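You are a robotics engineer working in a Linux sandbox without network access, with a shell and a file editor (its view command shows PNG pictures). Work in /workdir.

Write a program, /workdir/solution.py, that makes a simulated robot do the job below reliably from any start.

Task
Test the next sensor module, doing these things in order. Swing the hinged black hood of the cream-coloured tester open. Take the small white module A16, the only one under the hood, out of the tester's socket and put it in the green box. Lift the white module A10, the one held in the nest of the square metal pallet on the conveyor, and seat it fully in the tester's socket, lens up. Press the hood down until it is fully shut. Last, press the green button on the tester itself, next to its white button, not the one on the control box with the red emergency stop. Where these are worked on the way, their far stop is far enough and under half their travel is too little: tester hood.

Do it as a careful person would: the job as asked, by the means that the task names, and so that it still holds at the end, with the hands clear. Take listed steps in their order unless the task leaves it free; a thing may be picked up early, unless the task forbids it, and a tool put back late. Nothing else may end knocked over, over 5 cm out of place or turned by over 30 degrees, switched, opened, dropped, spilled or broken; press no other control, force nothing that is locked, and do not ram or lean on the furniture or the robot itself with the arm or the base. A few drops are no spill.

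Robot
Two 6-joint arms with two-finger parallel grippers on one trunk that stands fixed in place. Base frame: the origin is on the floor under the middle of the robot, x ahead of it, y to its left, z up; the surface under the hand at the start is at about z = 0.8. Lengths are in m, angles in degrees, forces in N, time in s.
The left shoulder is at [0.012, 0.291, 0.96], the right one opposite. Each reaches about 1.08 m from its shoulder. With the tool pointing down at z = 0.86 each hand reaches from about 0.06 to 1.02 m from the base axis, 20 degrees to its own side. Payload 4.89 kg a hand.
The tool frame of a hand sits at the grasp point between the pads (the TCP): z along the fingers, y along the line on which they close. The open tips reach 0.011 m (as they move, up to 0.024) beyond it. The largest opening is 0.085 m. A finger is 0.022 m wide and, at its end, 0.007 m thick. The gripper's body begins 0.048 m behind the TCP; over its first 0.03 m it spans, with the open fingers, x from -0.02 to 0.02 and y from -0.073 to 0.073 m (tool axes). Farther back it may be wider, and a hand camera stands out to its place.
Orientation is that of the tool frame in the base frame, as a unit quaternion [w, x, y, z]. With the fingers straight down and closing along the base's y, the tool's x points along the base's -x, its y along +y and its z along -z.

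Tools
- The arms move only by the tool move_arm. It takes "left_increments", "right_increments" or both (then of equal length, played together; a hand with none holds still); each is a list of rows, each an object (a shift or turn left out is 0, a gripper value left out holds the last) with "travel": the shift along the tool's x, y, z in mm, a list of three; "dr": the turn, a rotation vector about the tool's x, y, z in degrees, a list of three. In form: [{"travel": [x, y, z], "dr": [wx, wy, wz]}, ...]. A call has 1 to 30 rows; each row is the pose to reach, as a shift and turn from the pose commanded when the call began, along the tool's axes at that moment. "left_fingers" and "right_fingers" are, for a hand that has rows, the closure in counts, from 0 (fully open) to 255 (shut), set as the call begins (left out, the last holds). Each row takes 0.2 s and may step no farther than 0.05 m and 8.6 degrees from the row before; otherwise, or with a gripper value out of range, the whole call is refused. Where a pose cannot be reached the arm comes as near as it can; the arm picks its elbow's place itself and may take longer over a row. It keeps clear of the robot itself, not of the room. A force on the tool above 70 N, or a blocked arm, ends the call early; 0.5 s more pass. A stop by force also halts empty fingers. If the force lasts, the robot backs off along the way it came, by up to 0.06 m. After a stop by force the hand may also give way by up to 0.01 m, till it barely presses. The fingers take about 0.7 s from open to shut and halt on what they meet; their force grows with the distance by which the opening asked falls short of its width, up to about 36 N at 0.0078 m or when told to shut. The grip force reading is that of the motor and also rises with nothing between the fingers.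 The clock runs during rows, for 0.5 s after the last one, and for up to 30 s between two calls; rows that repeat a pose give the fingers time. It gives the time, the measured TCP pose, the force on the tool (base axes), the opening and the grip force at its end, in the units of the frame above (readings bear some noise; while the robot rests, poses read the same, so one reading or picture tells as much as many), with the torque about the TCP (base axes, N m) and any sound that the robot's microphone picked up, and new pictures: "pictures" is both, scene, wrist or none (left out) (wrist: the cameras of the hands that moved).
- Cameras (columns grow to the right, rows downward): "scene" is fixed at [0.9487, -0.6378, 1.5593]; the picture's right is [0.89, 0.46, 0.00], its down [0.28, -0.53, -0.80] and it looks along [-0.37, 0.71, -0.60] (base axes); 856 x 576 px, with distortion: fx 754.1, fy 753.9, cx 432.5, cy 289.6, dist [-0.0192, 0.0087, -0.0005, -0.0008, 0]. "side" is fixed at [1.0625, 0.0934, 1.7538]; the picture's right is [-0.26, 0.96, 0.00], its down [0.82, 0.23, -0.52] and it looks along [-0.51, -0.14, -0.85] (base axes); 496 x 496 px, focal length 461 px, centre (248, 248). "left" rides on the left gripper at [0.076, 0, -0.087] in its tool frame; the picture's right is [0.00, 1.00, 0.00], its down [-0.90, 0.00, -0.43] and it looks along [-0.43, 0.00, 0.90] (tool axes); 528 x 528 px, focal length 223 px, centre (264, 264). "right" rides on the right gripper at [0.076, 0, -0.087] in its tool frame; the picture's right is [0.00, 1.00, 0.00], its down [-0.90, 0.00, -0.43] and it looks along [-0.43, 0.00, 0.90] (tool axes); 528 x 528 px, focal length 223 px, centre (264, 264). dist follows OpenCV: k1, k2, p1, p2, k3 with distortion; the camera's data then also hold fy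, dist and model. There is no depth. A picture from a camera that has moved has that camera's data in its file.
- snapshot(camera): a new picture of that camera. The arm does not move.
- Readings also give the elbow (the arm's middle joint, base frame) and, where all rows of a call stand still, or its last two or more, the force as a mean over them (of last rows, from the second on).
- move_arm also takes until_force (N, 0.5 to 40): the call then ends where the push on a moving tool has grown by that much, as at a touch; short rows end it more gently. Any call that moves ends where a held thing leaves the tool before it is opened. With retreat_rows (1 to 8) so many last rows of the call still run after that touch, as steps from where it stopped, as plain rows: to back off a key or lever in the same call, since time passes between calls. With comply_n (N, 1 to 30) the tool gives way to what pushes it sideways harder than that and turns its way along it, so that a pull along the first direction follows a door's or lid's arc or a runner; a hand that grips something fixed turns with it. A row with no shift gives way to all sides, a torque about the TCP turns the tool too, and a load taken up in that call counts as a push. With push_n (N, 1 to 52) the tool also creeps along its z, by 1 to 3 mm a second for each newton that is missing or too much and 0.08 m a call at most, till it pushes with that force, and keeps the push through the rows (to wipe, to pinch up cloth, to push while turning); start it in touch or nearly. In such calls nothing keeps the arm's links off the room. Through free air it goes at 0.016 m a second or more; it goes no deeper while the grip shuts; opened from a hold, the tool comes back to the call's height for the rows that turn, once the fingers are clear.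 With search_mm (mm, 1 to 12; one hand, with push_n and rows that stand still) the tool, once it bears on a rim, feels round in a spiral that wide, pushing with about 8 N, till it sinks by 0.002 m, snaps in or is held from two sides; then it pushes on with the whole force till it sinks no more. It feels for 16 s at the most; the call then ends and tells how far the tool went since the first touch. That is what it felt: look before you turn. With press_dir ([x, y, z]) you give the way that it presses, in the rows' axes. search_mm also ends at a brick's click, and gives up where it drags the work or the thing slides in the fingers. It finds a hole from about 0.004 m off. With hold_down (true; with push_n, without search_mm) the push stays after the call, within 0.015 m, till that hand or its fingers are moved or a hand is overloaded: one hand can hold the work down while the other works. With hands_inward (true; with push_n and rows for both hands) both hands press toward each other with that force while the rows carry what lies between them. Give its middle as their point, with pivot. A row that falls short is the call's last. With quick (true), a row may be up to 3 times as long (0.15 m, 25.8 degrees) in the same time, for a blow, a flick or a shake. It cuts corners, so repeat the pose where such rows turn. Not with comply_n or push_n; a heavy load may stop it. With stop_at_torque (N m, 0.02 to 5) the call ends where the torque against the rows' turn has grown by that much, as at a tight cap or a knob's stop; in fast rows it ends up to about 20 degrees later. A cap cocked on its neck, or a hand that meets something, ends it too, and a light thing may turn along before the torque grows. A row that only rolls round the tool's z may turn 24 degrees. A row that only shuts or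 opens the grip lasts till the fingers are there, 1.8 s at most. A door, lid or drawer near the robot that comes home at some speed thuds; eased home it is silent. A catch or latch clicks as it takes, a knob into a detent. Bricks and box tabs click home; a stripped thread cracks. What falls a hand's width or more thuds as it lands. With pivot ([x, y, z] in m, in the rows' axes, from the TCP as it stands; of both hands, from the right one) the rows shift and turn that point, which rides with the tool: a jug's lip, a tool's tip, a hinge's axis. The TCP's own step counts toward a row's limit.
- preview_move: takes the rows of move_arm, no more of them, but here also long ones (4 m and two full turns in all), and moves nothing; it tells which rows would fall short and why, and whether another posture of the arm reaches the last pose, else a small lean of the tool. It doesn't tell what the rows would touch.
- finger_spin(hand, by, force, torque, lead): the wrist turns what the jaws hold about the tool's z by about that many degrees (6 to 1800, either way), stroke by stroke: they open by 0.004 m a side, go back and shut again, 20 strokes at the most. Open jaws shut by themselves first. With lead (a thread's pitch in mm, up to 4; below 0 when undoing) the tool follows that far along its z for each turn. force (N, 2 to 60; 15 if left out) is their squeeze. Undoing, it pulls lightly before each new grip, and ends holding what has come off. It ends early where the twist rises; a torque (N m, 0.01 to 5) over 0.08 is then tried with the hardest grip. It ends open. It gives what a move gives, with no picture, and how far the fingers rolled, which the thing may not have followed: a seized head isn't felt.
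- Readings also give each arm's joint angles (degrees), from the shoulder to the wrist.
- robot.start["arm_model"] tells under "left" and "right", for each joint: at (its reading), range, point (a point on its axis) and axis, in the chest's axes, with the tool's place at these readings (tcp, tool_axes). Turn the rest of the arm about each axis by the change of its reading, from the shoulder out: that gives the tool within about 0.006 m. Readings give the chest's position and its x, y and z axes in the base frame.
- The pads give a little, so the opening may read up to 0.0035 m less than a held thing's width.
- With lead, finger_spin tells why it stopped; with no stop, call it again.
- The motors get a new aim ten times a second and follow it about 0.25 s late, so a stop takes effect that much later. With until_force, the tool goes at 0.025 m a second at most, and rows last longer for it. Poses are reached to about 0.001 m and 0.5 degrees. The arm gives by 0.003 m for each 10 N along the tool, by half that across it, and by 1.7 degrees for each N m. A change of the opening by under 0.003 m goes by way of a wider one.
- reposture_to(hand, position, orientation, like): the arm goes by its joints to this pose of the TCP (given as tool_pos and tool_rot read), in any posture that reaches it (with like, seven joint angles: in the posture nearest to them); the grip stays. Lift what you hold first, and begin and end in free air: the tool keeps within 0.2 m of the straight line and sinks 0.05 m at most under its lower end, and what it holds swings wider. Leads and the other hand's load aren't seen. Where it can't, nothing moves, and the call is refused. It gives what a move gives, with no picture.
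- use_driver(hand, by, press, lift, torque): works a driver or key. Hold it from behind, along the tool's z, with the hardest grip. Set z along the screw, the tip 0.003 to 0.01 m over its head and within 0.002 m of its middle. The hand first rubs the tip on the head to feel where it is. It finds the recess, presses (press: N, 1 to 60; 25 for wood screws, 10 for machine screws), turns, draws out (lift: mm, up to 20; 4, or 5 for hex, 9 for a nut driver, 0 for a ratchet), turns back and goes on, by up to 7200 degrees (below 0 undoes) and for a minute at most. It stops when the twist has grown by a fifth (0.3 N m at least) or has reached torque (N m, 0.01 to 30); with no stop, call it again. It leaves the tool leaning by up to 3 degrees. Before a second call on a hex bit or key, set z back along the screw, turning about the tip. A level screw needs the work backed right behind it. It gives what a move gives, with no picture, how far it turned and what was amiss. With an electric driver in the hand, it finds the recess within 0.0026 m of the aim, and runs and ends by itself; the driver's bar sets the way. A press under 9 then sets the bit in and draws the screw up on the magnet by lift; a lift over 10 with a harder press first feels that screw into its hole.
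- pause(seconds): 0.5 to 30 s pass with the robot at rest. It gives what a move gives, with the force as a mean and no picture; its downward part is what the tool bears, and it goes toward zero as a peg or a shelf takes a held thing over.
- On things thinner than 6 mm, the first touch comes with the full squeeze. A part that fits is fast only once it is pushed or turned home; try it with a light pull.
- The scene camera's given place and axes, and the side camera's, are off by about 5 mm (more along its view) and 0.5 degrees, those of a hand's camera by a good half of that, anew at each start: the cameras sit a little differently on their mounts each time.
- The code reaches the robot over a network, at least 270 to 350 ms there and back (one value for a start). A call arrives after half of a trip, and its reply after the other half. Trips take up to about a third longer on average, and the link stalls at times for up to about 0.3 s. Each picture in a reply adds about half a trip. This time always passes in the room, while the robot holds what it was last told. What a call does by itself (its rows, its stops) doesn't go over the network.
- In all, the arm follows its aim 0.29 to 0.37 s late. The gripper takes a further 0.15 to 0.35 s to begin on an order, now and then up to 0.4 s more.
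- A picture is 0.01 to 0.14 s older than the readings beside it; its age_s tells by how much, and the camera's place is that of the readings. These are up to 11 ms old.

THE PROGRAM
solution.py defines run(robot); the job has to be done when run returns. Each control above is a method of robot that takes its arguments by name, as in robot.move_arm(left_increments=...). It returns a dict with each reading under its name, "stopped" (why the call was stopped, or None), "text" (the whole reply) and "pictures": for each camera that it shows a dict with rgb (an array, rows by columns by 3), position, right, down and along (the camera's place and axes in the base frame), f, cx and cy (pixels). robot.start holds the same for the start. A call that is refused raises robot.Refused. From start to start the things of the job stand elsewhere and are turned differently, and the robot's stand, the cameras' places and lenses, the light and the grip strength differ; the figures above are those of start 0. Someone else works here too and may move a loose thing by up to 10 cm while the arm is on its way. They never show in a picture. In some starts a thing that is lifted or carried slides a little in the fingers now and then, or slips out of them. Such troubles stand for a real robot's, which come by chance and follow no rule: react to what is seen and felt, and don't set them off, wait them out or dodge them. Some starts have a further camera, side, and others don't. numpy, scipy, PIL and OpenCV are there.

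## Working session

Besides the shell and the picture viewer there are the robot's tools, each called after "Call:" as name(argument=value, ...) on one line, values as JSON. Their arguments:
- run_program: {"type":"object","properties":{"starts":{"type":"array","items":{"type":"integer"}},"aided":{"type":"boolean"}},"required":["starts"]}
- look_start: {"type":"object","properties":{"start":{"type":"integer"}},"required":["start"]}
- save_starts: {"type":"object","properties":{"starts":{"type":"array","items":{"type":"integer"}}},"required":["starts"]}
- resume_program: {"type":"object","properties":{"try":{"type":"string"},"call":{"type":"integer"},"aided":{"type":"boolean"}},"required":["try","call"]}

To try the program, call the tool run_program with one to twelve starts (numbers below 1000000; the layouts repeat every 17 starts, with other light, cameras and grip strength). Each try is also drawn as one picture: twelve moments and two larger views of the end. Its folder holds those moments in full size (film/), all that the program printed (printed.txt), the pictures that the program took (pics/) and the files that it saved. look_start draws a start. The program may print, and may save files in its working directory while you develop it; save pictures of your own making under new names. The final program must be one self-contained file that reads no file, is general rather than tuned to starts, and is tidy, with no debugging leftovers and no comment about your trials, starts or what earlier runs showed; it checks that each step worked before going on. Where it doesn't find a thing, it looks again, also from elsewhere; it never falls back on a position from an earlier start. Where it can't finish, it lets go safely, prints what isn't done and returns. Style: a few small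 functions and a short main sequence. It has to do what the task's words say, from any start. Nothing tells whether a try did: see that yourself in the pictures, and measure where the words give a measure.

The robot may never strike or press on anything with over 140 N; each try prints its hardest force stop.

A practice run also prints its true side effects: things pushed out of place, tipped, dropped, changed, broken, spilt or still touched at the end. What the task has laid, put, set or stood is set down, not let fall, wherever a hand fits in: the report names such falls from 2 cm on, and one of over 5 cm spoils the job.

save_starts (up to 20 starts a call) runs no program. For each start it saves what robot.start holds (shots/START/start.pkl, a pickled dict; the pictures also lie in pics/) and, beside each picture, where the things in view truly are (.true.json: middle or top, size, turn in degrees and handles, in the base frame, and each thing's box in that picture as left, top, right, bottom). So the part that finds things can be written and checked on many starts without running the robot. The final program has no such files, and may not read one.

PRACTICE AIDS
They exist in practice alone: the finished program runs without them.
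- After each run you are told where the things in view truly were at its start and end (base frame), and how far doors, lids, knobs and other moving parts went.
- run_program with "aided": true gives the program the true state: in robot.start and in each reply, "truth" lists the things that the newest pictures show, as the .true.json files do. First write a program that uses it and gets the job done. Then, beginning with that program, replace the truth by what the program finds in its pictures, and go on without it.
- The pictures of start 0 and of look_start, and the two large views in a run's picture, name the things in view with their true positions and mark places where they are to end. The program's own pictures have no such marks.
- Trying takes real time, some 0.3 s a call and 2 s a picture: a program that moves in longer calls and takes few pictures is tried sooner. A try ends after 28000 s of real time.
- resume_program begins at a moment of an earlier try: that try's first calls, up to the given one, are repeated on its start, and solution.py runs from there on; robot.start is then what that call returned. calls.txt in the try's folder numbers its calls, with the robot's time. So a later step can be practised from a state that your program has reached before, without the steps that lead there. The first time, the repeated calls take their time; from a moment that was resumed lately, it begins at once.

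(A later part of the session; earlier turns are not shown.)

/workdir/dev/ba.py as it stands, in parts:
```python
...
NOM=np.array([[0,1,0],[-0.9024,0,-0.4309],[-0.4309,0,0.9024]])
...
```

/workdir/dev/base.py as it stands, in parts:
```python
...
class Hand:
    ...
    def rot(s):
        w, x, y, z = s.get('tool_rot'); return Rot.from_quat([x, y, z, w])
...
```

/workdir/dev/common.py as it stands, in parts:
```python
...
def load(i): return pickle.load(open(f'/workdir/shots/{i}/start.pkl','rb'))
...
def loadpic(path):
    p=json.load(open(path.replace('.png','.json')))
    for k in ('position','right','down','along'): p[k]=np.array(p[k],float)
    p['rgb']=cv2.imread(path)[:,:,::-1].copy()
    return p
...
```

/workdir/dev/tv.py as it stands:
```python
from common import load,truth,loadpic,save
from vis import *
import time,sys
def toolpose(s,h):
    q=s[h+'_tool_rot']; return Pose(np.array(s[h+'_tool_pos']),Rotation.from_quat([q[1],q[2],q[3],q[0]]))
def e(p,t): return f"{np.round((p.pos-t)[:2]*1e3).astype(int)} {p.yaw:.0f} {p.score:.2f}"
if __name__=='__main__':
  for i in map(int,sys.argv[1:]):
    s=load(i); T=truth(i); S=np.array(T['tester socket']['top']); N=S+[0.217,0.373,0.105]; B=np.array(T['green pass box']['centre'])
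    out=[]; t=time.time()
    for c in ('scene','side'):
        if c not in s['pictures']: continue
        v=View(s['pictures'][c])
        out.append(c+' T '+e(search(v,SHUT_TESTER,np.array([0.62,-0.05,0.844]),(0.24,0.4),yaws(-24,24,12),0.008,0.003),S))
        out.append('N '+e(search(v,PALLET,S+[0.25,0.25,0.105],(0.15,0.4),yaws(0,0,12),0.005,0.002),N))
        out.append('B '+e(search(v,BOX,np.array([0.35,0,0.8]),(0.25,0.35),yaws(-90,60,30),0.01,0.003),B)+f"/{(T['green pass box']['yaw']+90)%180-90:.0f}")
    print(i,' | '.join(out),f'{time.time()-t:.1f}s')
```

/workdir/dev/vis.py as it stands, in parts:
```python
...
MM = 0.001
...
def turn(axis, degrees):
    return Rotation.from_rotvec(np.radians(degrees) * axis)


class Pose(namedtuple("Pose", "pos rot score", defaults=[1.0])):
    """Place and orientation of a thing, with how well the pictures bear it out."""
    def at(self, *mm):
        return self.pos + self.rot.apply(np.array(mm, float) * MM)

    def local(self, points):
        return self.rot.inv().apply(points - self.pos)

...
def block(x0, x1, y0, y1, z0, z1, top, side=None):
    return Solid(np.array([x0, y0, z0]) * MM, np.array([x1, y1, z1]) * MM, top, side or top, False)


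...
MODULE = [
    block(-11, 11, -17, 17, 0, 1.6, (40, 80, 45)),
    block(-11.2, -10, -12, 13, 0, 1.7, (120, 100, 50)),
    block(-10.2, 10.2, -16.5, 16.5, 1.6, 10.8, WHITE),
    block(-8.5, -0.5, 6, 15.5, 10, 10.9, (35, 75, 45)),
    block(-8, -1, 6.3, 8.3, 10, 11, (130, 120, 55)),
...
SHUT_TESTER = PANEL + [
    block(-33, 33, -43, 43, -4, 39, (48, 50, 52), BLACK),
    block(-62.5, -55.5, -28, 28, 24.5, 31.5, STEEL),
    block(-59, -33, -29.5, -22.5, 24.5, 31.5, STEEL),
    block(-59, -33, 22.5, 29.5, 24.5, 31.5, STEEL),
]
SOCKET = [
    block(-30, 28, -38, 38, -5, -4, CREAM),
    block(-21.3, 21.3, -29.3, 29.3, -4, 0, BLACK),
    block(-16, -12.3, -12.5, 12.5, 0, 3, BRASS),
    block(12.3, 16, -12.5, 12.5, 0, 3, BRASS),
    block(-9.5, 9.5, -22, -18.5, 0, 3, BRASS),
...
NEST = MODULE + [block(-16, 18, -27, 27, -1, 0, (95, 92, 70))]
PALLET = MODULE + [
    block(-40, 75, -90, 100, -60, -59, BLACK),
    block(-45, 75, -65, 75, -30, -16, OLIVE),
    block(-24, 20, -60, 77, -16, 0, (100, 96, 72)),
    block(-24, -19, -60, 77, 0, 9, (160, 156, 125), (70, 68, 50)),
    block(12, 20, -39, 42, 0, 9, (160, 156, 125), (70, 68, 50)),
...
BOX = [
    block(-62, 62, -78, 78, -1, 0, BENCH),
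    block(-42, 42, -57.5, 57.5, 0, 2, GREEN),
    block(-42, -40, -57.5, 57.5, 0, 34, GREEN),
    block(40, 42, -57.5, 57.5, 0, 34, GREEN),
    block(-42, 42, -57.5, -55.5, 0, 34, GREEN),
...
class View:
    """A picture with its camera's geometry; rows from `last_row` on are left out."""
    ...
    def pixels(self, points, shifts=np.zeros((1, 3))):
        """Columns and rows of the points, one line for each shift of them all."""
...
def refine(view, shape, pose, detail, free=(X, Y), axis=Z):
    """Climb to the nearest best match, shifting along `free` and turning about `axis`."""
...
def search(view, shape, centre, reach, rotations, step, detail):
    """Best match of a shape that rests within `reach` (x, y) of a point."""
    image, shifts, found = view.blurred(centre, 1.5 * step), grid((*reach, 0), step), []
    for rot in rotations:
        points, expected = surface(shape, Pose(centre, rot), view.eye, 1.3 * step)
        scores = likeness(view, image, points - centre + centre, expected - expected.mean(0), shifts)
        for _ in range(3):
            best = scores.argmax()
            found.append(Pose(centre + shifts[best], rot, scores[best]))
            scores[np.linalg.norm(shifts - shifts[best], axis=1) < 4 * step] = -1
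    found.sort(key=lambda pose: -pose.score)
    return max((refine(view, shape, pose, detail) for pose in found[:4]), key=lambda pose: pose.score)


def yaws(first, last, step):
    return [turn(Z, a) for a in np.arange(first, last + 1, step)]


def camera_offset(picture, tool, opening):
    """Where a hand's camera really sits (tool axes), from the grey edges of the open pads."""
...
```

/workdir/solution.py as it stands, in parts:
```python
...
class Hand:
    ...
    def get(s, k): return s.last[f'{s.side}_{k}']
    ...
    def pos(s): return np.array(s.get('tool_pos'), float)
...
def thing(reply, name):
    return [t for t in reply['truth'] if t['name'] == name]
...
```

```bash
cd /workdir/dev; cat > tv3.py <<'E'
from tv import *
from ba import NOM
def wrist(f,start,h,last=292):
    s=load(start); off,sc=camera_offset(s['pictures'][h],toolpose(s,h),s[h+'_opening'])
    p=loadpic(f); C=np.array([p['right'],p['down'],p['along']]); T=Rotation.from_matrix(C.T@NOM)
    tool=Pose(p['position']-T.apply([0.076,0,-0.087]),T)
    v=View(p,T.apply(off)); v.last_row=last and int(v.pixels(tool.at(11,0,22)[None])[1][0,0])-2 or 527
    return v,tool
def e(p,t): return f"{np.round((p.pos-t)*1e3,1)} {p.yaw:.1f} {p.score:.2f}"
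if __name__=='__main__':
  d='../runs/004_start0/pics/'; S=np.array([0.672,-0.105,0.844]); N=S+[0.217,0.373,0.105]
  for f in ('036_right','038_right','023_right','059_left','../../003_start0/pics/016_right','../../003_start0/pics/018_right'):
    v,_=wrist(d+f+'.png',0,f.split('_')[-1])
    for nm,sh in (('empty',SOCKET),('full',SOCKET+MODULE)):
        p=search(v,sh,S+0.003*X,(0.012,0.012),yaws(0,0,1),0.002,0.0007); q=refine(v,sh,p,0.0007,(X,Y,(v.eye-S)/np.linalg.norm(v.eye-S)))
        print(f[-9:],v.last_row,nm,e(p,S),' 3d',e(q,S))
  for f,st,n in ((d+'041_left',0,N),(d+'043_left',0,N),(d+'048_left',0,N),('../runs/002_start1/pics/013_left',1,N+[-.05,.05,0]),('../runs/002_start1/pics/014_left',1,N+[-.05,.05,0]),('../runs/002_start1/pics/015_left',1,N+[-.05,.05,0])):
    v,_=wrist(f+'.png',st,'left'); p=search(v,NEST,n+0.003*X,(0.03,0.03),yaws(-10,10,10),0.002,0.0006)
    print(f[-8:],v.last_row,e(p,n),' 3d',e(refine(v,NEST,p,0.0006,(X,Y,(v.eye-n)/np.linalg.norm(v.eye-n))),n))
  for f,st,n in (('../runs/003_start0/pics/002_right',0,S),('../runs/002_start1/pics/003_right',1,S+[-.05,.05,0]),('../runs/002_start1/pics/005_right',1,S+[-.05,.05,0]),('../runs/002_start1/pics/007_right',1,S+[-.05,.05,0])):
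    v,_=wrist(f+'.png',st,'right'); p=search(v,SHUT_TESTER,n+0.003*X,(0.03,0.03),yaws(0,0,10),0.004,0.0015)
    print(f[-9:],v.last_row,e(p,n),' 3d',e(refine(v,SHUT_TESTER,p,0.0015,(X,Y,Z)),n))
  HIDE=(-1,-1,-1)
  for f in ('047_left','048_left','050_left','052_left','053_left','054_left','055_left','056_left','030_right','031_right','032_right'):
    v,tool=wrist(d+f+'.png',0,f[4:],0)
    sh=MODULE+[block(-13,13,-30,-16,0,45,HIDE),block(-13,13,16,30,0,45,HIDE)]
    ax=tool.rot.apply(Y); best=[]
    for a in (0,):
        p=Pose(tool.at(0,0,27),turn(ax,a)*tool.rot*turn(Y,180))
        p=refine(v,sh,p,0.0005,(tool.rot.apply(X),ax,tool.rot.apply([-0.6,0,0.8])),ax); best.append(p)
    p=max(best,key=lambda p:p.score)
    print(f,(tool.local(p.pos)*1e3).round(1),np.degrees((tool.rot.inv()*p.rot*turn(Y,180)).as_rotvec()).round(1),round(p.score,2))
E
time python3 tv3.py
```

```text
036_right 281 empty [-0.2  0.2  0. ] -0.0 0.45  3d [-0.3  0.1  0.2] -0.1 0.45
036_right 281 full [-0.2  0.1  0. ] -0.0 0.45  3d [-0.1  0.1 -0.1] -0.0 0.45
038_right 281 empty [ 0.6 -0.2  0. ] -0.0 0.93  3d [ 0.2 -0.2  0.9] -0.0 0.93
038_right 281 full [ 0.6 -0.1  0. ] -0.0 0.68  3d [ 0.4 -0.1  0.3] -0.0 0.68
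023_right 281 empty [ 0.  -0.4  0. ] -0.2 0.64  3d [-0.6 -0.4  1.6] -0.4 0.64
023_right 281 full [ 0.4 -0.4  0. ] -0.4 0.78  3d [ 0.2 -0.4  0.3] -0.4 0.78
059_left 281 empty [0.5 0.2 0. ] -0.1 0.71  3d [-0.2  0.2  2. ] -0.2 0.71
059_left 281 full [1.1 0.5 0. ] 0.1 0.86  3d [0.7 0.6 1.3] 0.3 0.86
016_right 281 empty [ 1.1 -0.   0. ] -0.1 0.70  3d [-0.2 -0.   3.4] -0.1 0.71
016_right 281 full [ 1.2 -0.1  0. ] -0.1 0.88  3d [ 0.8 -0.1  0.9] -0.0 0.88
018_right 281 empty [ 0.2 -0.3  0. ] -0.0 0.70  3d [-0.7 -0.3  2.4] -0.0 0.71
018_right 281 full [ 0.7 -0.3  0. ] 0.1 0.87  3d [ 0.3 -0.3  0.8] 0.1 0.87
041_left 281 [ 1.2 -0.2  0. ] 0.9 0.66  3d [ 3.2 -0.1 -4.4] 0.9 0.67
043_left 281 [1.2 0.  0. ] 0.6 0.53  3d [ 2.1  0.1 -1.9] 0.6 0.53
048_left 281 [-12.3 -26.7   0. ] -3.5 0.23  3d [ -8.5 -28.5 -10.7] -5.2 0.24
013_left 288 [ 2.5 -0.3  0. ] 3.0 0.52  3d [ 2.4 -0.2 -0.3] 3.3 0.52
014_left 288 [ 0.9 -0.2  0. ] 0.7 0.66  3d [ 2.8 -0.1 -3.9] 0.9 0.67
015_left 288 [ 1.7 -0.2  0. ] 0.9 0.55  3d [ 3.4  0.  -3.1] 1.1 0.55
002_right 281 [ 0.5 -0.4  0. ] -0.3 0.86  3d [ 0.9 -0.5 -2.2] -0.3 0.87
003_right 283 [ 0.9 -0.1  0. ] 0.3 0.88  3d [ 1.  -0.1 -1.9] 0.4 0.88
005_right 283 [ 0.7 -0.3  0. ] 0.3 0.83  3d [ 1.3 -0.5 -2.8] 0.4 0.83
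007_right 283 [1.5 0.6 0. ] 0.5 0.86  3d [ 1.1  1.  -2.2] 0.4 0.87
047_left [-2.7  0.3 30.3] [-0.   1.2  0. ] 0.66
048_left [-1.7  0.2 28.4] [ 0.  -1.7 -0. ] 0.65
050_left [-1.6  0.1 27.6] [ 0.  -4.3 -0. ] 0.67
052_left [-2.4  0.2 28.8] [-0.  -4.4 -0. ] 0.68
053_left [-3.4  0.3 33.6] [-0.  -2.1 -0. ] 0.67
054_left [-0.7  0.1 31.2] [0.  5.5 0. ] 0.69
055_left [-1.2  0.1 30.1] [-0. -1. -0.] 0.68
056_left [-3.5  0.4 34.3] [-0. -0. -0.] 0.69
030_right [-1.1 -0.9 29.3] [ 0.  10.1  0. ] 0.68
031_right [ 1.3 -1.  36.2] [-0.  19.1 -0. ] 0.04
032_right [-7.9 -0.4 31. ] [  0.  -32.5  -0. ] 0.19
real	0m32.474s
user	0m37.824s
sys	0m0.742s
```

```bash
cd /workdir/dev; cat > main1.py <<'E'


# ---------------------------------------------------------------- moving
FULL_OPEN = 0.0852


def above(point, yaw=0.0, lean=0.0, spin=0.0):
    """Tool pose at a point, fingers down, leaning by `lean` towards the heading `yaw`."""
    return Pose(np.array(point, float), turn(Z, yaw) * turn(Y, lean) * turn(Z, spin) * turn(Y, 180))


class Hand:
    def __init__(self, robot, side):
        self.robot, self.side, self.reply = robot, side, robot.start
        self.offset, sc = camera_offset(robot.start["pictures"][side], self.tool, self.opening)
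        print(side, "camera", (self.offset / MM).round(1), sc)
        self.aim = self.tool

    def reading(self, name):
        return self.reply[f"{self.side}_{name}"]

    @property
    def tool(self):
        w, x, y, z = self.reading("tool_rot")
        return Pose(np.array(self.reading("tool_pos"), float), Rotation.from_quat([x, y, z, w]))

    @property
    def opening(self):
        return self.reading("opening")

    def move(self, *way, step=0.03, width=None, touch=None):
        """Go through the poses; True if the last one was reached without a stop."""
        poses, last = [], self.aim
        for pose in way:
            swing = np.degrees((last.rot.inv() * pose.rot).magnitude())
            count = int(max(1, np.ceil(np.linalg.norm(pose.pos - last.pos) / step), np.ceil(swing / 7)))
            blend = Slerp([0, 1], Rotation.concatenate([last.rot, pose.rot]))
            poses += [Pose(last.pos + (pose.pos - last.pos) * t, blend(t)) for t in np.arange(1, count + 1) / count]
            last = pose
        poses += [last] * 2
        options = {} if touch is None else {"until_force": touch}
        if width is not None:
            options[f"{self.side}_fingers"] = int(round(255 * (1 - width / FULL_OPEN)))
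        while poses:
            part, poses = poses[:30], poses[30:]
            rows = [{"travel": (self.aim.local(p.pos) / MM).tolist(),
                     "dr": np.degrees((self.aim.rot.inv() * p.rot).as_rotvec()).tolist()} for p in part]
            self.reply = self.robot.move_arm(**{f"{self.side}_increments": rows}, **options)
            self.aim = self.tool if self.reply["stopped"] else part[-1]
            debug_move(self, part[-1])
            if self.reply["stopped"]:
                return False
        return True

    def fingers(self, width):
        self.move(self.aim, self.aim, width=width)

    def look(self, past_fingers=False):
        reply = self.robot.snapshot(camera=self.side)
        view = View(reply["pictures"][self.side], self.tool.rot.apply(self.offset))
        if not past_fingers:
            view.last_row = view.pixels(self.tool.at(11, 0, 22)[None])[1].item()
        debug_look(self, reply, view)
        return view


def handle(tester, angle, back=17):
    bar = tester.at(*(np.array([39, 0, 0]) + turn(Y, angle).apply([-98, 0, 28])))
    tool = above(bar, tester.yaw, -15, 90)
    return Pose(tool.at(0, 0, -back), tool.rot)


def over(thing, x, y, z):
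    return above(thing.at(x, y, z), thing.yaw)


def run(robot):
    left, right = Hand(robot, "left"), Hand(robot, "right")
    scene = View(robot.start["pictures"]["scene"])
    tester = search(scene, SHUT_TESTER, np.array([0.62, -0.05, 0.844]), (0.24, 0.4), yaws(-24, 24, 12), 0.008, 0.003)
    show("tester", tester)
    x, y, z = tester.local(left.tool.pos) / MM
    left.move(over(tester, -280, y, z), over(tester, -280, 520, 240))
    right.move(over(tester, -50, 0, 140))
    tester = search(right.look(), SHUT_TESTER, tester.pos, (0.04, 0.04), [tester.rot], 0.004, 0.0015)
    show("tester", tester)
    right.move(handle(tester, 0, 55), width=0.019)
    right.move(handle(tester, 0), step=0.005, touch=8)
    right.fingers(0)
    right.move(*[handle(tester, a) for a in np.linspace(0, 103, 22)[1:]])
    right.fingers(0.018)
    right.move(handle(tester, 103, 60), over(tester, 0, 0, 140), over(tester, 0, 0, 70))
    right.fingers(0.046)
    socket = search(right.look(), SOCKET + MODULE, tester.pos, (0.012, 0.012), [tester.rot], 0.002, 0.0007)
    show("socket", socket)
    right.move(over(socket, 0, 0, 45))
    right.move(over(socket, 0, 0, 28.2), step=0.004, touch=5)
    right.fingers(0)
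    right.look(True)
    if not 0.031 < right.opening < 0.036:
        print("BAD GRIP"); return
    right.move(over(socket, 0, 0, 100), step=0.012)
    right.look(True)
    box = search(View(robot.snapshot(camera="scene")["pictures"]["scene"]), BOX, np.array([0.35, 0, 0.8]), (0.25, 0.35), yaws(-90, 60, 30), 0.01, 0.003)
    show("box", box)
    yaw = (box.yaw + 90) % 180 - 90
    right.move(above(box.pos + 0.14 * Z + turn(Z, yaw).apply([0.03, 0, 0]), yaw))
    box = search(right.look(), BOX, box.pos, (0.13, 0.13), yaws(-90, 60, 30), 0.008, 0.002)
    show("box", box)
    yaw = (box.yaw - yaw + 90) % 180 - 90 + yaw
    if right.opening > 0.02:
        right.move(above(box.pos + 0.1 * Z, yaw), above(box.pos + 0.05 * Z, yaw))
        right.look(True)
        right.move(above(box.pos + 0.02 * Z, yaw), step=0.004, touch=4)
        right.fingers(0.044)
        right.move(above(box.pos + 0.13 * Z, yaw))
    right.look()
    debug_scene(robot)
    right.move(over(tester, -120, -280, 200))
    nest = search(scene, PALLET, tester.at(260, 420, 105), (0.13, 0.2), [tester.rot], 0.005, 0.002)
    show("pallet", nest)
    left.move(over(tester, 130, 520, 215), over(nest, 0, 0, 85), width=0.046)
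    nest = search(left.look(), NEST, nest.pos, (0.03, 0.03), yaws(-10, 10, 10), 0.002, 0.0006)
    show("nest", nest)
    left.move(over(nest, 0, 0, 50))
    left.look(True)
    left.move(over(nest, 0, 0, 27), step=0.004, touch=5)
    left.fingers(0)
    left.look(True)
    if not 0.031 < left.opening < 0.036:
        print("BAD GRIP"); return
    for way in ([over(nest, 0, 0, 80)], [over(tester, 130, 520, 200), over(tester, 0, 520, 180)], [over(tester, -260, 520, 100)], [over(tester, -260, 50, 100)], [over(tester, -130, 0, 100), over(tester, 10, 0, 80)]):
        ok = left.move(*way)
        view = left.look(True)
        if not ok:
            left.fingers(FULL_OPEN); left.look(); debug_scene(robot); print("LOST"); return
    view.last_row = view.pixels(left.tool.at(11, 0, 33)[None])[1].item()
    socket = search(view, SOCKET, tester.pos, (0.012, 0.012), [tester.rot], 0.002, 0.0007)
    show("socket", socket)
    left.move(over(socket, 0, 0, 40))
    left.look(True)
    left.move(over(socket, 0, 0, 20), step=0.002, touch=6)
    left.look(True)
    left.fingers(0.044)
    left.move(over(socket, 0, 0, 70))
    left.look()
    left.move(over(tester, -130, 0, 130), over(tester, -280, 50, 200), over(tester, -280, 400, 240))
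    right.move(over(tester, 0, 0, 150), handle(tester, 104, 55), width=0.019)
    right.move(handle(tester, 104), step=0.005, touch=8)
    right.fingers(0)
    right.move(*[handle(tester, a) for a in np.linspace(104, 8, 20)[1:]], *[handle(tester, a) for a in np.linspace(8, -1, 6)[1:]])
    right.fingers(0.018)
    right.move(handle(tester, 0, 60), over(tester, -22, 0, 90))
    right.move(over(tester, -22, 0, 72), width=0)
    right.move(over(tester, -22, 0, 55), step=0.002, touch=15)
    right.move(over(tester, -22, 0, 90), over(tester, -60, 0, 100))
    tester = search(right.look(), SHUT_TESTER, tester.pos, (0.01, 0.01), [tester.rot], 0.004, 0.0015)
    show("tester", tester)
    right.move(over(tester, -130, -50, 80), over(tester, -130, -50, 38))
    right.move(over(tester, -130, -50, 18), step=0.002, touch=12)
    right.move(over(tester, -130, -50, 90), over(tester, -60, 0, 130))
    right.look()
E
cat > dbg.py <<'E'


import pickle as _pk
_LOG = []
def show(name, p):
    print("  FIT", name, p.pos.round(4), "yaw %.1f" % p.yaw, "score %.2f" % p.score)
def debug_move(h, aim):
    r = h.reply
    print("t=%.1f" % r["clock"], h.side[0], aim.pos.round(4), "err", ((h.tool.pos - aim.pos) / MM).round(1), np.degrees((h.tool.rot * aim.rot.inv()).as_rotvec()).round(1),
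          "F", h.reading("ft_force"), "w", h.opening, r.get("heard", ""), (r["stopped"] or "")[:110].replace("the force on the tool changed by as much as was asked", "TOUCH").split(";")[0])
def _mods(reply):
    return [t for t in reply.get("truth", []) if t["name"] == "sensor module" and not (abs(t["centre"][2] - 0.819) < 0.0015 and t["tilt"] == 0 and abs(t["yaw"] + 88.5) < 2)]
def debug_look(h, reply, view):
    _LOG.append(dict(side=h.side, pic=reply["pictures"][h.side], offset=h.offset, tool=(h.tool.pos, h.tool.rot.as_quat()), w=h.opening, truth=reply.get("truth"), clock=h.reply["clock"]))
    ok, buf = cv2.imencode(".png", reply["pictures"][h.side]["rgb"])
    e = dict(_LOG[-1]); e["pic"] = {**e["pic"], "rgb": buf.tobytes()}
    with open("look%02d.pkl" % (len(_LOG) - 1), "wb") as f: _pk.dump(e, f)
    near = [t for t in _mods(reply) if np.linalg.norm(t["centre"] - h.tool.pos) < 0.25]
    print("  LOOK", len(_LOG) - 1, [((h.tool.local(np.array(t["centre"])) / MM).round(1).tolist(), t["centre"], t["yaw"], t["tilt"]) for t in near])
def debug_scene(robot):
    r = robot.snapshot(camera="scene"); print("  SCENE", [(t["centre"], t["yaw"], t["tilt"]) for t in _mods(r)], [(t["centre"], t["yaw"]) for t in r.get("truth", []) if t["name"] == "green pass box"])
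E
sed -i 's/points - centre + centre, expected - expected.mean(0)/points, expected/' vis.py
cat vis.py main1.py dbg.py > ../solution.py
```

```text
(no output)
```

Call:
run_program(starts=[0,5,2], aided=true)

```text
start 0: the program ran to its end; ended at 85 s after 35 calls; force stops 0; side effects: module is still touched; picture: runs/006_start0/film.png
truly, at the start (base frame, m): tester hood middle [0.668, -0.105, 0.868], turned to -0.0 degrees (shut 0.0, open 105.0); green pass box middle [0.39, -0.015, 0.817], turned -10.0 degrees; sensor module middle [0.889, 0.268, 0.963], turned -90.0 degrees; tester socket top [0.672, -0.105, 0.844], turned -90.0 degrees; test button middle [0.542, -0.155, 0.843], slid to -0.0 (shut 0.0, open 0.003); emergency stop button middle [0.56, -0.372, 0.881], slid to 0.0 (shut 0.0, open 0.007); feed button middle [0.544, -0.305, 0.855], slid to -0.0 (shut 0.0, open 0.003); return button middle [0.544, -0.252, 0.855], slid to -0.0 (shut 0.0, open 0.003); nest switch middle [0.595, -0.25, 0.861], turned to 0.0 degrees (shut 0.0, open 90.0); main switch middle [0.65, -0.372, 0.862], turned to 90.0 degrees (shut 0.0, open 90.0); store button middle [0.542, -0.122, 0.843], slid to -0.0 (shut 0.0, open 0.003); sensor module middle [0.567, 0.131, 0.819], turned -89.0 degrees; sensor module middle [0.568, 0.077, 0.819], turned -89.0 degrees; sensor module middle [0.569, 0.023, 0.819], turned -89.0 degrees; trim dial middle [0.55, -0.068, 0.849], turned to 0.0 degrees (shut -90.0, open 90.0); sensor module middle [0.621, 0.133, 0.819], turned -89.0 degrees
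truly, at the end (base frame, m): tester hood middle [0.746, -0.105, 0.879], turned to 105.0 degrees (shut 0.0, open 105.0); sensor module middle [0.391, -0.014, 0.818], turned -100.0 degrees; green pass box middle [0.39, -0.015, 0.817], turned -10.0 degrees; sensor module middle [0.889, 0.27, 0.963], turned -90.0 degrees; tester socket top [0.672, -0.105, 0.844], turned -90.0 degrees; test button middle [0.542, -0.155, 0.843], slid to -0.0 (shut 0.0, open 0.003); nest jaw middle [0.896, 0.238, 0.943], slid to 0.0045 (shut 0.0, open 0.006); worn lens sleeve middle [0.941, 0.284, 0.949], turned -90.0 degrees; workpiece pallet middle [0.92, 0.272, 0.926], turned -90.0 degrees; opener finger middle [0.974, 0.223, 0.99], slid to 0.0079 (shut 0.0, open 0.008); pallet stopper middle [0.888, 0.272, 0.881], slid to -0.0 (shut 0.0, open 0.012); emergency stop button middle [0.56, -0.372, 0.881], slid to 0.0 (shut 0.0, open 0.007); feed button middle [0.544, -0.305, 0.855], slid to -0.0 (shut 0.0, open 0.003); main switch middle [0.65, -0.372, 0.862], turned to 90.0 degrees (shut 0.0, open 90.0); return button middle [0.544, -0.252, 0.855], slid to -0.0 (shut 0.0, open 0.003); nest switch middle [0.595, -0.25, 0.861], turned to 0.0 degrees (shut 0.0, open 90.0)
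truly, parts that move: tester hood turns from 0 (shut) to 105 (open) degrees: -0 at the start, -0 to 105 on the way, 105 at the end; test button slides from 0 (shut) to 3 (open) mm: -0 at the start, -0 to -0 on the way, -0 at the end; emergency stop button slides from 0 (shut) to 7 (open) mm: 0 at the start, 0 to 0 on the way, 0 at the end; feed button slides from 0 (shut) to 3 (open) mm: -0 at the start, -0 to -0 on the way, -0 at the end; return button slides from 0 (shut) to 3 (open) mm: -0 at the start, -0 to -0 on the way, -0 at the end; nest switch turns from 0 (shut) to 90 (open) degrees: 0 at the start, 0 to 0 on the way, 0 at the end; main switch turns from 0 (shut) to 90 (open) degrees: 90 at the start, 90 to 90 on the way, 90 at the end; store button slides from 0 (shut) to 3 (open) mm: -0 at the start, -0 to -0 on the way, -0 at the end
0.  0.2] F [0.0, -0.3, -0.3] w 0.0462  
  LOOK 1 [([0.5, 0.5, 54.9], [0.672, -0.105, 0.858], -90.0, 0)]
  FIT socket [ 0.6728 -0.1052  0.844 ] yaw -0.1 score 0.87
t=38.3 r [ 0.6728 -0.1052  0.889 ] err [-1.  -0.7 -0.6] [0.  0.  0.1] F [0.4, -0.6, 0.2] w 0.0462  
t=40.7 r [ 0.6728 -0.1052  0.8722] err [-0.   0.6 -0.4] [0.  0.  0.1] F [-0.3, -0.3, 0.3] w 0.0462  
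t=43.2 r [ 0.6728 -0.1052  0.8722] err [-0.   0.7 -0.3] [0.  0.  0.1] F [0.2, 0.1, -0.7] w 0.034  
  LOOK 2 [([0.8, -0.6, 13.9], [0.672, -0.105, 0.858], -90.0, 0)]
t=46.4 r [ 0.6728 -0.1052  0.944 ] err [-0.6  0.5  0.8] [0.  0.  0.1] F [-0.6, -0.5, 0.0] w 0.034  
  LOOK 3 [([0.2, 0.6, 13.8], [0.672, -0.104, 0.931], -90.0, 0)]
  FIT box [ 0.4136 -0.0352  0.8   ] yaw -31.5 score 0.53
t=50.9 r [ 0.4391 -0.0509  0.94  ] err [ 0.8 -0.1 -0.1] [ 0.1 -0.   0.1] F [0.7, -0.2, -0.7] w 0.034  
  LOOK 4 [([0.8, -0.5, 13.9], [0.439, -0.051, 0.926], -121.0, 0)]
  FIT box [ 0.3906 -0.0149  0.8   ] yaw -10.3 score 0.85
t=54.6 r [ 0.3906 -0.0149  0.85  ] err [ 1.   0.5 -0.2] [ 0.2  0.1 -0.1] F [0.9, -0.1, -0.1] w 0.034  
  LOOK 5 [([0.5, 0.3, 13.8], [0.391, -0.014, 0.836], -100.0, 0)]
t=57.5 r [ 0.3906 -0.0149  0.82  ] err [ 0.6  0.7 11.9] [ 0.1  0.1 -0.1] F [0.1, -0.5, 0.5] w 0.034  stopped in row 7 (right hand): TOUCH
t=59.7 r [ 0.3912 -0.0142  0.8319] err [0. 0. 0.] [0.  0.1 0. ] F [-0.1, 0.3, 0.2] w 0.0439  
t=61.9 r [ 0.3906 -0.0149  0.93  ] err [0.4 1.6 0.3] [-0.1 -0.2 -0.2] F [0.1, 0.3, -0.5] w 0.0439  
  LOOK 6 [([0.2, -0.5, 112.3], [0.391, -0.014, 0.818], -100.0, 0)]
  SCENE [([0.391, -0.014, 0.818], -100.0, 0), ([0.889, 0.268, 0.963], -90.0, 0)] [([0.39, -0.015, 0.817], -10.0)]
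t=67.3 r [ 0.5515 -0.3851  1.044 ] err [-1.8  1.2  0.8] [ 0.1 -0.2 -0.1] F [0.1, 0.3, 0.3] w 0.0439  
  FIT pallet [0.8926 0.2561 0.949 ] yaw 1.0 score 0.78
t=74.2 l [0.8926 0.2561 1.034 ] err [-0.1  0.7 -0.3] [-0.2 -0.   0. ] F [-0.2, 0.0, -0.4] w 0.0468  
  LOOK 7 [([3.3, 11.5, 70.7], [0.889, 0.268, 0.963], -90.0, 0)]
  FIT nest [0.8901 0.2681 0.949 ] yaw 1.4 score 0.63
t=77.5 l [0.8901 0.2681 0.999 ] err [-1.3  1.6  0.5] [-0.2 -0.1  0. ] F [0.0, 0.3, -0.3] w 0.0468  
  LOOK 8 [([-0.1, -1.6, 36.5], [0.889, 0.268, 0.963], -90.0, 0)]
t=80.5 l [0.8901 0.2681 0.976 ] err [0.2 0.3 4.3] [-0.3 -0.1  0.1] F [-0.1, 0.8, 0.7] w 0.0468  stopped in row 8 (left hand): TOUCH
t=83.7 l [0.8903 0.2684 0.9803] err [-0.2 -2.9  4.5] [-0.2 -0.1 -0.1] F [-0.2, -7.9, 8.8] w 0.0186  
  LOOK 9 [([1.1, 4.7, 21.7], [0.889, 0.27, 0.963], -90.0, 1)]
BAD GRIP

start 5: the program ran to its end; ended at 160 s after 67 calls; force stops 0; side effects: none; picture: runs/006_start5/film.png
truly, at the start (base frame, m): tester hood middle [0.668, -0.005, 0.868], turned to -0.0 degrees (shut 0.0, open 105.0); green pass box middle [0.326, -0.032, 0.817], turned 139.0 degrees; sensor module middle [0.889, 0.368, 0.963], turned -90.0 degrees; tester socket top [0.672, -0.005, 0.844], turned -90.0 degrees; test button middle [0.542, -0.055, 0.843], slid to -0.0 (shut 0.0, open 0.003); emergency stop button middle [0.56, -0.272, 0.881], slid to 0.0 (shut 0.0, open 0.007); feed button middle [0.544, -0.205, 0.855], slid to -0.0 (shut 0.0, open 0.003); return button middle [0.544, -0.152, 0.855], slid to -0.0 (shut 0.0, open 0.003); nest switch middle [0.595, -0.15, 0.861], turned to 0.0 degrees (shut 0.0, open 90.0); sensor module middle [0.567, 0.231, 0.819], turned -89.0 degrees; sensor module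 middle [0.568, 0.177, 0.819], turned -89.0 degrees; main switch middle [0.65, -0.272, 0.862], turned to 90.0 degrees (shut 0.0, open 90.0); sensor module middle [0.621, 0.233, 0.819], turned -89.0 degrees; trim dial middle [0.55, 0.032, 0.849], turned to 0.0 degrees (shut -90.0, open 90.0); sensor module middle [0.569, 0.123, 0.819], turned -89.0 degrees; black module tray middle [0.595, 0.178, 0.807], turned -89.0 degrees
truly, at the end (base frame, m): tester hood middle [0.668, -0.005, 0.868], turned to -0.0 degrees (shut 0.0, open 105.0); sensor module middle [0.326, -0.031, 0.818], turned -131.0 degrees; green pass box middle [0.326, -0.032, 0.817], turned 139.0 degrees; sensor module middle [0.672, -0.006, 0.859], turned -90.0 degrees; tester socket top [0.672, -0.005, 0.844], turned -90.0 degrees; test button middle [0.542, -0.055, 0.843], slid to -0.0 (shut 0.0, open 0.003); trim dial middle [0.55, 0.032, 0.849], turned to 0.0 degrees (shut -90.0, open 90.0); store button middle [0.542, -0.022, 0.843], slid to -0.0 (shut 0.0, open 0.003); nest switch middle [0.595, -0.15, 0.861], turned to 0.0 degrees (shut 0.0, open 90.0); return button middle [0.544, -0.152, 0.855], slid to -0.0 (shut 0.0, open 0.003); sensor module middle [0.569, 0.123, 0.819], turned -89.0 degrees; feed button middle [0.544, -0.205, 0.855], slid to -0.0 (shut 0.0, open 0.003); sensor module middle [0.568, 0.177, 0.819], turned -89.0 degrees; black module tray middle [0.595, 0.178, 0.807], turned -89.0 degrees; emergency stop button middle [0.56, -0.272, 0.881], slid to 0.0 (shut 0.0, open 0.007); sensor module middle [0.621, 0.233, 0.819], turned -89.0 degrees
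truly, parts that move: tester hood turns from 0 (shut) to 105 (open) degrees: -0 at the start, -0 to 105 on the way, -0 at the end; test button slides from 0 (shut) to 3 (open) mm: -0 at the start, -0 to 2.4 on the way, -0 at the end; emergency stop button slides from 0 (shut) to 7 (open) mm: 0 at the start, 0 to 0 on the way, 0 at the end; feed button slides from 0 (shut) to 3 (open) mm: -0 at the start, -0 to -0 on the way, -0 at the end; return button slides from 0 (shut) to 3 (open) mm: -0 at the start, -0 to -0 on the way, -0 at the end; nest switch turns from 0 (shut) to 90 (open) degrees: 0 at the start, 0 to 0 on the way, 0 at the end; main switch turns from 0 (shut) to 90 (open) degrees: 90 at the start, 90 to 90 on the way, 90 at the end; trim dial turns from -90 (shut) to 90 (open) degrees: 0 at the start, 0 to 0 on the way, 0 at the end
, 0), ([-0.2, 0.4, 13.2], [0.409, 0.044, 0.931], -91.0, 1)]
t=99.8 l [ 0.6817 -0.0061  0.924 ] err [-2.  -0.4 -0.7] [-0.1 -0.2 -0.3] F [-0.5, 0.4, -0.2] w 0.0341  
  LOOK 14 [([0.8, 0.5, 13.3], [0.679, -0.006, 0.91], -91.0, 1)]
  FIT socket [ 0.6723 -0.0047  0.844 ] yaw -0.2 score 0.91
t=102.4 l [ 0.6723 -0.0047  0.884 ] err [-2.  -0.7 -0.2] [-0.1 -0.2 -0.3] F [0.3, 0.4, 0.8] w 0.0341  
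  LOOK 15 [([0.3, -0.6, 12.8], [0.67, -0.006, 0.871], -91.0, 1)]
t=105.6 l [ 0.6723 -0.0047  0.864 ] err [-1.7 -1.6 10.7] [-0.1 -0.1 -0.3] F [-0.5, -0.2, 1.5] w 0.0341  stopped in row 9 (left hand): TOUCH
  LOOK 16 [([0.6, 0.3, 12.7], [0.67, -0.006, 0.862], -91.0, 1)]
t=108.2 l [ 0.6706 -0.0063  0.8747] err [0.  0.  0.1] [0. 0. 0.] F [-1.1, 0.7, 0.4] w 0.0439  
t=109.9 l [ 0.6723 -0.0047  0.914 ] err [ 0.3  0.  -0.4] [-0.1 -0.1 -0.3] F [0.1, 0.4, -0.6] w 0.0439  
  LOOK 17 [([0.7, -1.2, 54.6], [0.672, -0.006, 0.859], -90.0, 11)]
t=116.5 l [0.3929 0.3948 1.084 ] err [-0.9 -0.8  0.9] [0.2 0.2 0.2] F [0.0, 0.0, -1.0] w 0.0434  
t=122.6 r [ 0.7473 -0.0063  0.9854] err [-0.9 -1.9  0.2] [-0.1  0.  -0.2] F [0.0, -0.5, 0.6] w 0.0188  
t=125.6 r [ 0.7572 -0.0063  0.9487] err [-0.9 -1.5  0.1] [-0.1  0.  -0.3] F [-0.1, 0.2, 0.7] w 0.0188  
t=128.0 r [ 0.7572 -0.0063  0.9487] err [-0.6 -1.5  1.1] [-0.1 -0.1 -0.3] F [2.5, 0.4, 3.1] w 0.0079  
t=134.3 r [ 0.6078 -0.0059  0.8867] err [ 0.4 -1.6  3.4] [-0.8 -0.4  0.3] F [5.4, -1.8, 6.6] w 0.0079 click 
t=137.3 r [ 0.6078 -0.0059  0.8867] err [ 0.5 -1.6  3.4] [-0.9 -0.6  0.5] F [-0.3, -0.1, 0.5] w 0.0178  
t=141.7 r [ 0.6497 -0.006   0.934 ] err [-0.5 -1.7  0.1] [-0.3  0.  -0.2] F [-0.5, 0.3, -0.1] w 0.0178  
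t=143.2 r [ 0.6497 -0.006   0.916 ] err [-0.5 -1.2  0.1] [-0.3  0.  -0.2] F [0.4, 0.9, -0.1] w 0.0  
t=146.4 r [ 0.6497 -0.006   0.899 ] err [-0.5 -0.9  7.5] [-0.2 -0.1 -0.2] F [-2.6, -1.3, 14.2] w 0.0  
t=148.6 r [ 0.6117 -0.0059  0.944 ] err [-1.1 -2.1  1. ] [-0.3  0.  -0.2] F [-0.4, 0.0, 0.3] w 0.0  
  LOOK 18 [([-61.4, 2.9, 86.0], [0.672, -0.006, 0.859], -90.0, 11)]
  FIT tester [ 0.6718 -0.0055  0.844 ] yaw -0.0 score 0.86
t=153.4 r [ 0.5418 -0.0555  0.882 ] err [-0.7 -2.  -0.3] [-0.2 -0.1 -0.2] F [0.9, 0.5, -0.5] w 0.0  
t=156.7 r [ 0.5418 -0.0555  0.862 ] err [-0.8 -1.1  6.5] [-0.2 -0.1 -0.2] F [-0.2, -0.4, 2.4] w 0.0 click stopped in row 13 (right hand): TOUCH
t=159.5 r [ 0.6118 -0.0055  0.974 ] err [-0.  -0.6 -0.6] [-0.2 -0.1 -0.2] F [0.2, -0.5, 1.0] w 0.0  
  LOOK 19 [([-60.0, 0.8, 114.5], [0.672, -0.006, 0.859], -90.0, 11)]

start 2: the program ran to its end; ended at 85 s after 35 calls; force stops 0; side effects: module is still touched; picture: runs/006_start2/film.png
truly, at the start (base frame, m): tester hood middle [0.618, -0.055, 0.868], turned to -0.0 degrees (shut 0.0, open 105.0); green pass box middle [0.234, 0.016, 0.817], turned -20.0 degrees; sensor module middle [0.839, 0.318, 0.963], turned -90.0 degrees; tester socket top [0.622, -0.055, 0.844], turned -90.0 degrees; test button middle [0.492, -0.105, 0.843], slid to -0.0 (shut 0.0, open 0.003); main switch middle [0.6, -0.322, 0.862], turned to 90.0 degrees (shut 0.0, open 90.0); emergency stop button middle [0.51, -0.322, 0.881], slid to 0.0 (shut 0.0, open 0.007); feed button middle [0.494, -0.255, 0.855], slid to -0.0 (shut 0.0, open 0.003); nest switch middle [0.545, -0.2, 0.861], turned to 0.0 degrees (shut 0.0, open 90.0); return button middle [0.494, -0.202, 0.855], slid to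 -0.0 (shut 0.0, open 0.003); sensor module middle [0.517, 0.181, 0.819], turned -88.0 degrees; red reject box middle [0.534, -0.525, 0.817], turned -93.0 degrees; sensor module middle [0.518, 0.127, 0.819], turned -88.0 degrees; sensor module middle [0.571, 0.183, 0.819], turned -88.0 degrees; sensor module middle [0.519, 0.073, 0.819], turned -88.0 degrees; trim dial middle [0.5, -0.018, 0.849], turned to 0.0 degrees (shut -90.0, open 90.0)
truly, at the end (base frame, m): tester hood middle [0.696, -0.055, 0.879], turned to 105.0 degrees (shut 0.0, open 105.0); sensor module middle [0.234, 0.015, 0.818], turned -109.0 degrees; green pass box middle [0.234, 0.016, 0.817], turned -20.0 degrees; sensor module middle [0.838, 0.321, 0.963], turned -90.0 degrees; tester socket top [0.622, -0.055, 0.844], turned -90.0 degrees; test button middle [0.492, -0.105, 0.843], slid to -0.0 (shut 0.0, open 0.003); nest jaw middle [0.846, 0.288, 0.943], slid to 0.0042 (shut 0.0, open 0.006); worn lens sleeve middle [0.891, 0.334, 0.949], turned -90.0 degrees; workpiece pallet middle [0.87, 0.323, 0.926], turned -90.0 degrees; opener finger middle [0.923, 0.274, 0.99], slid to 0.0079 (shut 0.0, open 0.008); pallet stopper middle [0.838, 0.322, 0.881], slid to -0.0 (shut 0.0, open 0.012); emergency stop button middle [0.51, -0.322, 0.881], slid to 0.0 (shut 0.0, open 0.007); feed button middle [0.494, -0.255, 0.855], slid to -0.0 (shut 0.0, open 0.003); main switch middle [0.6, -0.322, 0.862], turned to 90.0 degrees (shut 0.0, open 90.0); return button middle [0.494, -0.202, 0.855], slid to -0.0 (shut 0.0, open 0.003); nest switch middle [0.545, -0.2, 0.861], turned to 0.0 degrees (shut 0.0, open 90.0)
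truly, parts that move: tester hood turns from 0 (shut) to 105 (open) degrees: -0 at the start, -0 to 105 on the way, 105 at the end; test button slides from 0 (shut) to 3 (open) mm: -0 at the start, -0 to -0 on the way, -0 at the end; main switch turns from 0 (shut) to 90 (open) degrees: 90 at the start, 90 to 90 on the way, 90 at the end; emergency stop button slides from 0 (shut) to 7 (open) mm: 0 at the start, 0 to 0 on the way, 0 at the end; feed button slides from 0 (shut) to 3 (open) mm: -0 at the start, -0 to -0 on the way, -0 at the end; nest switch turns from 0 (shut) to 90 (open) degrees: 0 at the start, 0 to 0 on the way, 0 at the end; return button slides from 0 (shut) to 3 (open) mm: -0 at the start, -0 to -0 on the way, -0 at the end; trim dial turns from -90 (shut) to 90 (open) degrees: 0 at the start, 0 to 0 on the way, 0 at the end
1.6, 56.5], [0.622, -0.055, 0.858], -90.0, 0)]
  FIT socket [ 0.6228 -0.0554  0.844 ] yaw 0.4 score 0.88
t=39.5 r [ 0.6228 -0.0554  0.889 ] err [0.3 0.2 0. ] [-0.2 -0.1 -0.3] F [0.1, 0.1, 0.7] w 0.0463  
t=42.0 r [ 0.6228 -0.0554  0.8722] err [ 0.1 -0.   0.2] [-0.2 -0.1 -0.3] F [0.2, 0.0, 0.1] w 0.0463  
t=44.2 r [ 0.6228 -0.0554  0.8722] err [ 0.4 -0.3 -0.5] [-0.2 -0.1 -0.3] F [0.0, -0.6, -1.0] w 0.0337  
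  LOOK 2 [([1.2, -0.2, 13.7], [0.622, -0.056, 0.858], -90.0, 0)]
t=47.6 r [ 0.6228 -0.0554  0.944 ] err [-0.3 -0.2  0.6] [-0.2 -0.1 -0.3] F [-0.4, -0.1, 0.9] w 0.0337  
  LOOK 3 [([1.5, -0.3, 13.6], [0.621, -0.056, 0.931], -90.0, 0)]
  FIT box [0.245  0.0249 0.8   ] yaw -17.6 score 0.74
t=52.7 r [0.2737 0.0158 0.94  ] err [-0.8 -0.9 -0. ] [-0.  -0.1 -0. ] F [-0.8, 1.0, -0.5] w 0.0337  
  LOOK 4 [([0.9, -0.2, 14.0], [0.272, 0.015, 0.926], -108.0, 0)]
  FIT box [0.2348 0.0152 0.8   ] yaw -19.0 score 0.78
t=55.9 r [0.2348 0.0152 0.85  ] err [-0.3 -0.4 -0. ] [-0.2 -0.1 -0.1] F [0.4, -1.3, 0.1] w 0.0337  
  LOOK 5 [([0.6, 0.1, 14.0], [0.234, 0.015, 0.836], -109.0, 0)]
t=58.8 r [0.2348 0.0152 0.82  ] err [ 0.1  0.2 11.3] [-0.2 -0.1 -0.1] F [0.4, 0.0, 1.2] w 0.0337  stopped in row 7 (right hand): TOUCH
t=61.1 r [0.2348 0.0154 0.8313] err [ 0.  -0.1  0. ] [0. 0. 0.] F [0.1, -1.0, -0.6] w 0.0439  
t=63.3 r [0.2348 0.0152 0.93  ] err [-0.3 -1.3  0.5] [ 0.2  0.1 -0.1] F [1.3, 0.2, 0.2] w 0.0439  
  LOOK 6 [([0.5, 0.5, 112.5], [0.234, 0.015, 0.818], -109.0, 0)]
  SCENE [([0.234, 0.015, 0.818], -109.0, 0), ([0.839, 0.318, 0.963], -90.0, 0), ([0.567, 0.464, 0.819], -93.0, 0), ([0.57, 0.518, 0.819], -93.0, 0)] [([0.234, 0.016, 0.817], -20.0)]
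t=69.2 r [ 0.503  -0.3359  1.044 ] err [ 1.  -0.5 -1.7] [0.5 0.  0.2] F [-0.3, -0.1, -0.2] w 0.0439  
  FIT pallet [0.8442 0.3141 0.949 ] yaw 0.5 score 0.77
t=76.2 l [0.8442 0.3141 1.034 ] err [ 0.5  0.8 -0.7] [ 0.1 -0.2 -0.1] F [-0.2, 0.0, 0.8] w 0.0464  
  LOOK 7 [([6.0, 3.0, 70.3], [0.839, 0.318, 0.963], -90.0, 0)]
  FIT nest [0.8399 0.3181 0.949 ] yaw 1.7 score 0.63
t=79.2 l [0.8399 0.3181 0.999 ] err [ 0.5  1.4 -0.2] [ 0.1 -0.1  0.3] F [-0.6, 0.3, 0.0] w 0.0464  
  LOOK 8 [([1.5, -1.5, 35.8], [0.839, 0.318, 0.963], -90.0, 0)]
t=82.3 l [0.8399 0.3181 0.976 ] err [0.5 1.5 4.5] [ 0.  -0.1  0.3] F [1.0, -0.4, 2.0] w 0.0464  stopped in row 8 (left hand): TOUCH
t=84.8 l [0.8404 0.3196 0.9805] err [-0.3 -3.6  4.2] [-0.5 -0.2 -0.2] F [-0.4, -7.7, 8.9] w 0.0185  
  LOOK 9 [([2.1, 5.2, 21.6], [0.838, 0.321, 0.963], -90.0, 0)]
BAD GRIP
```

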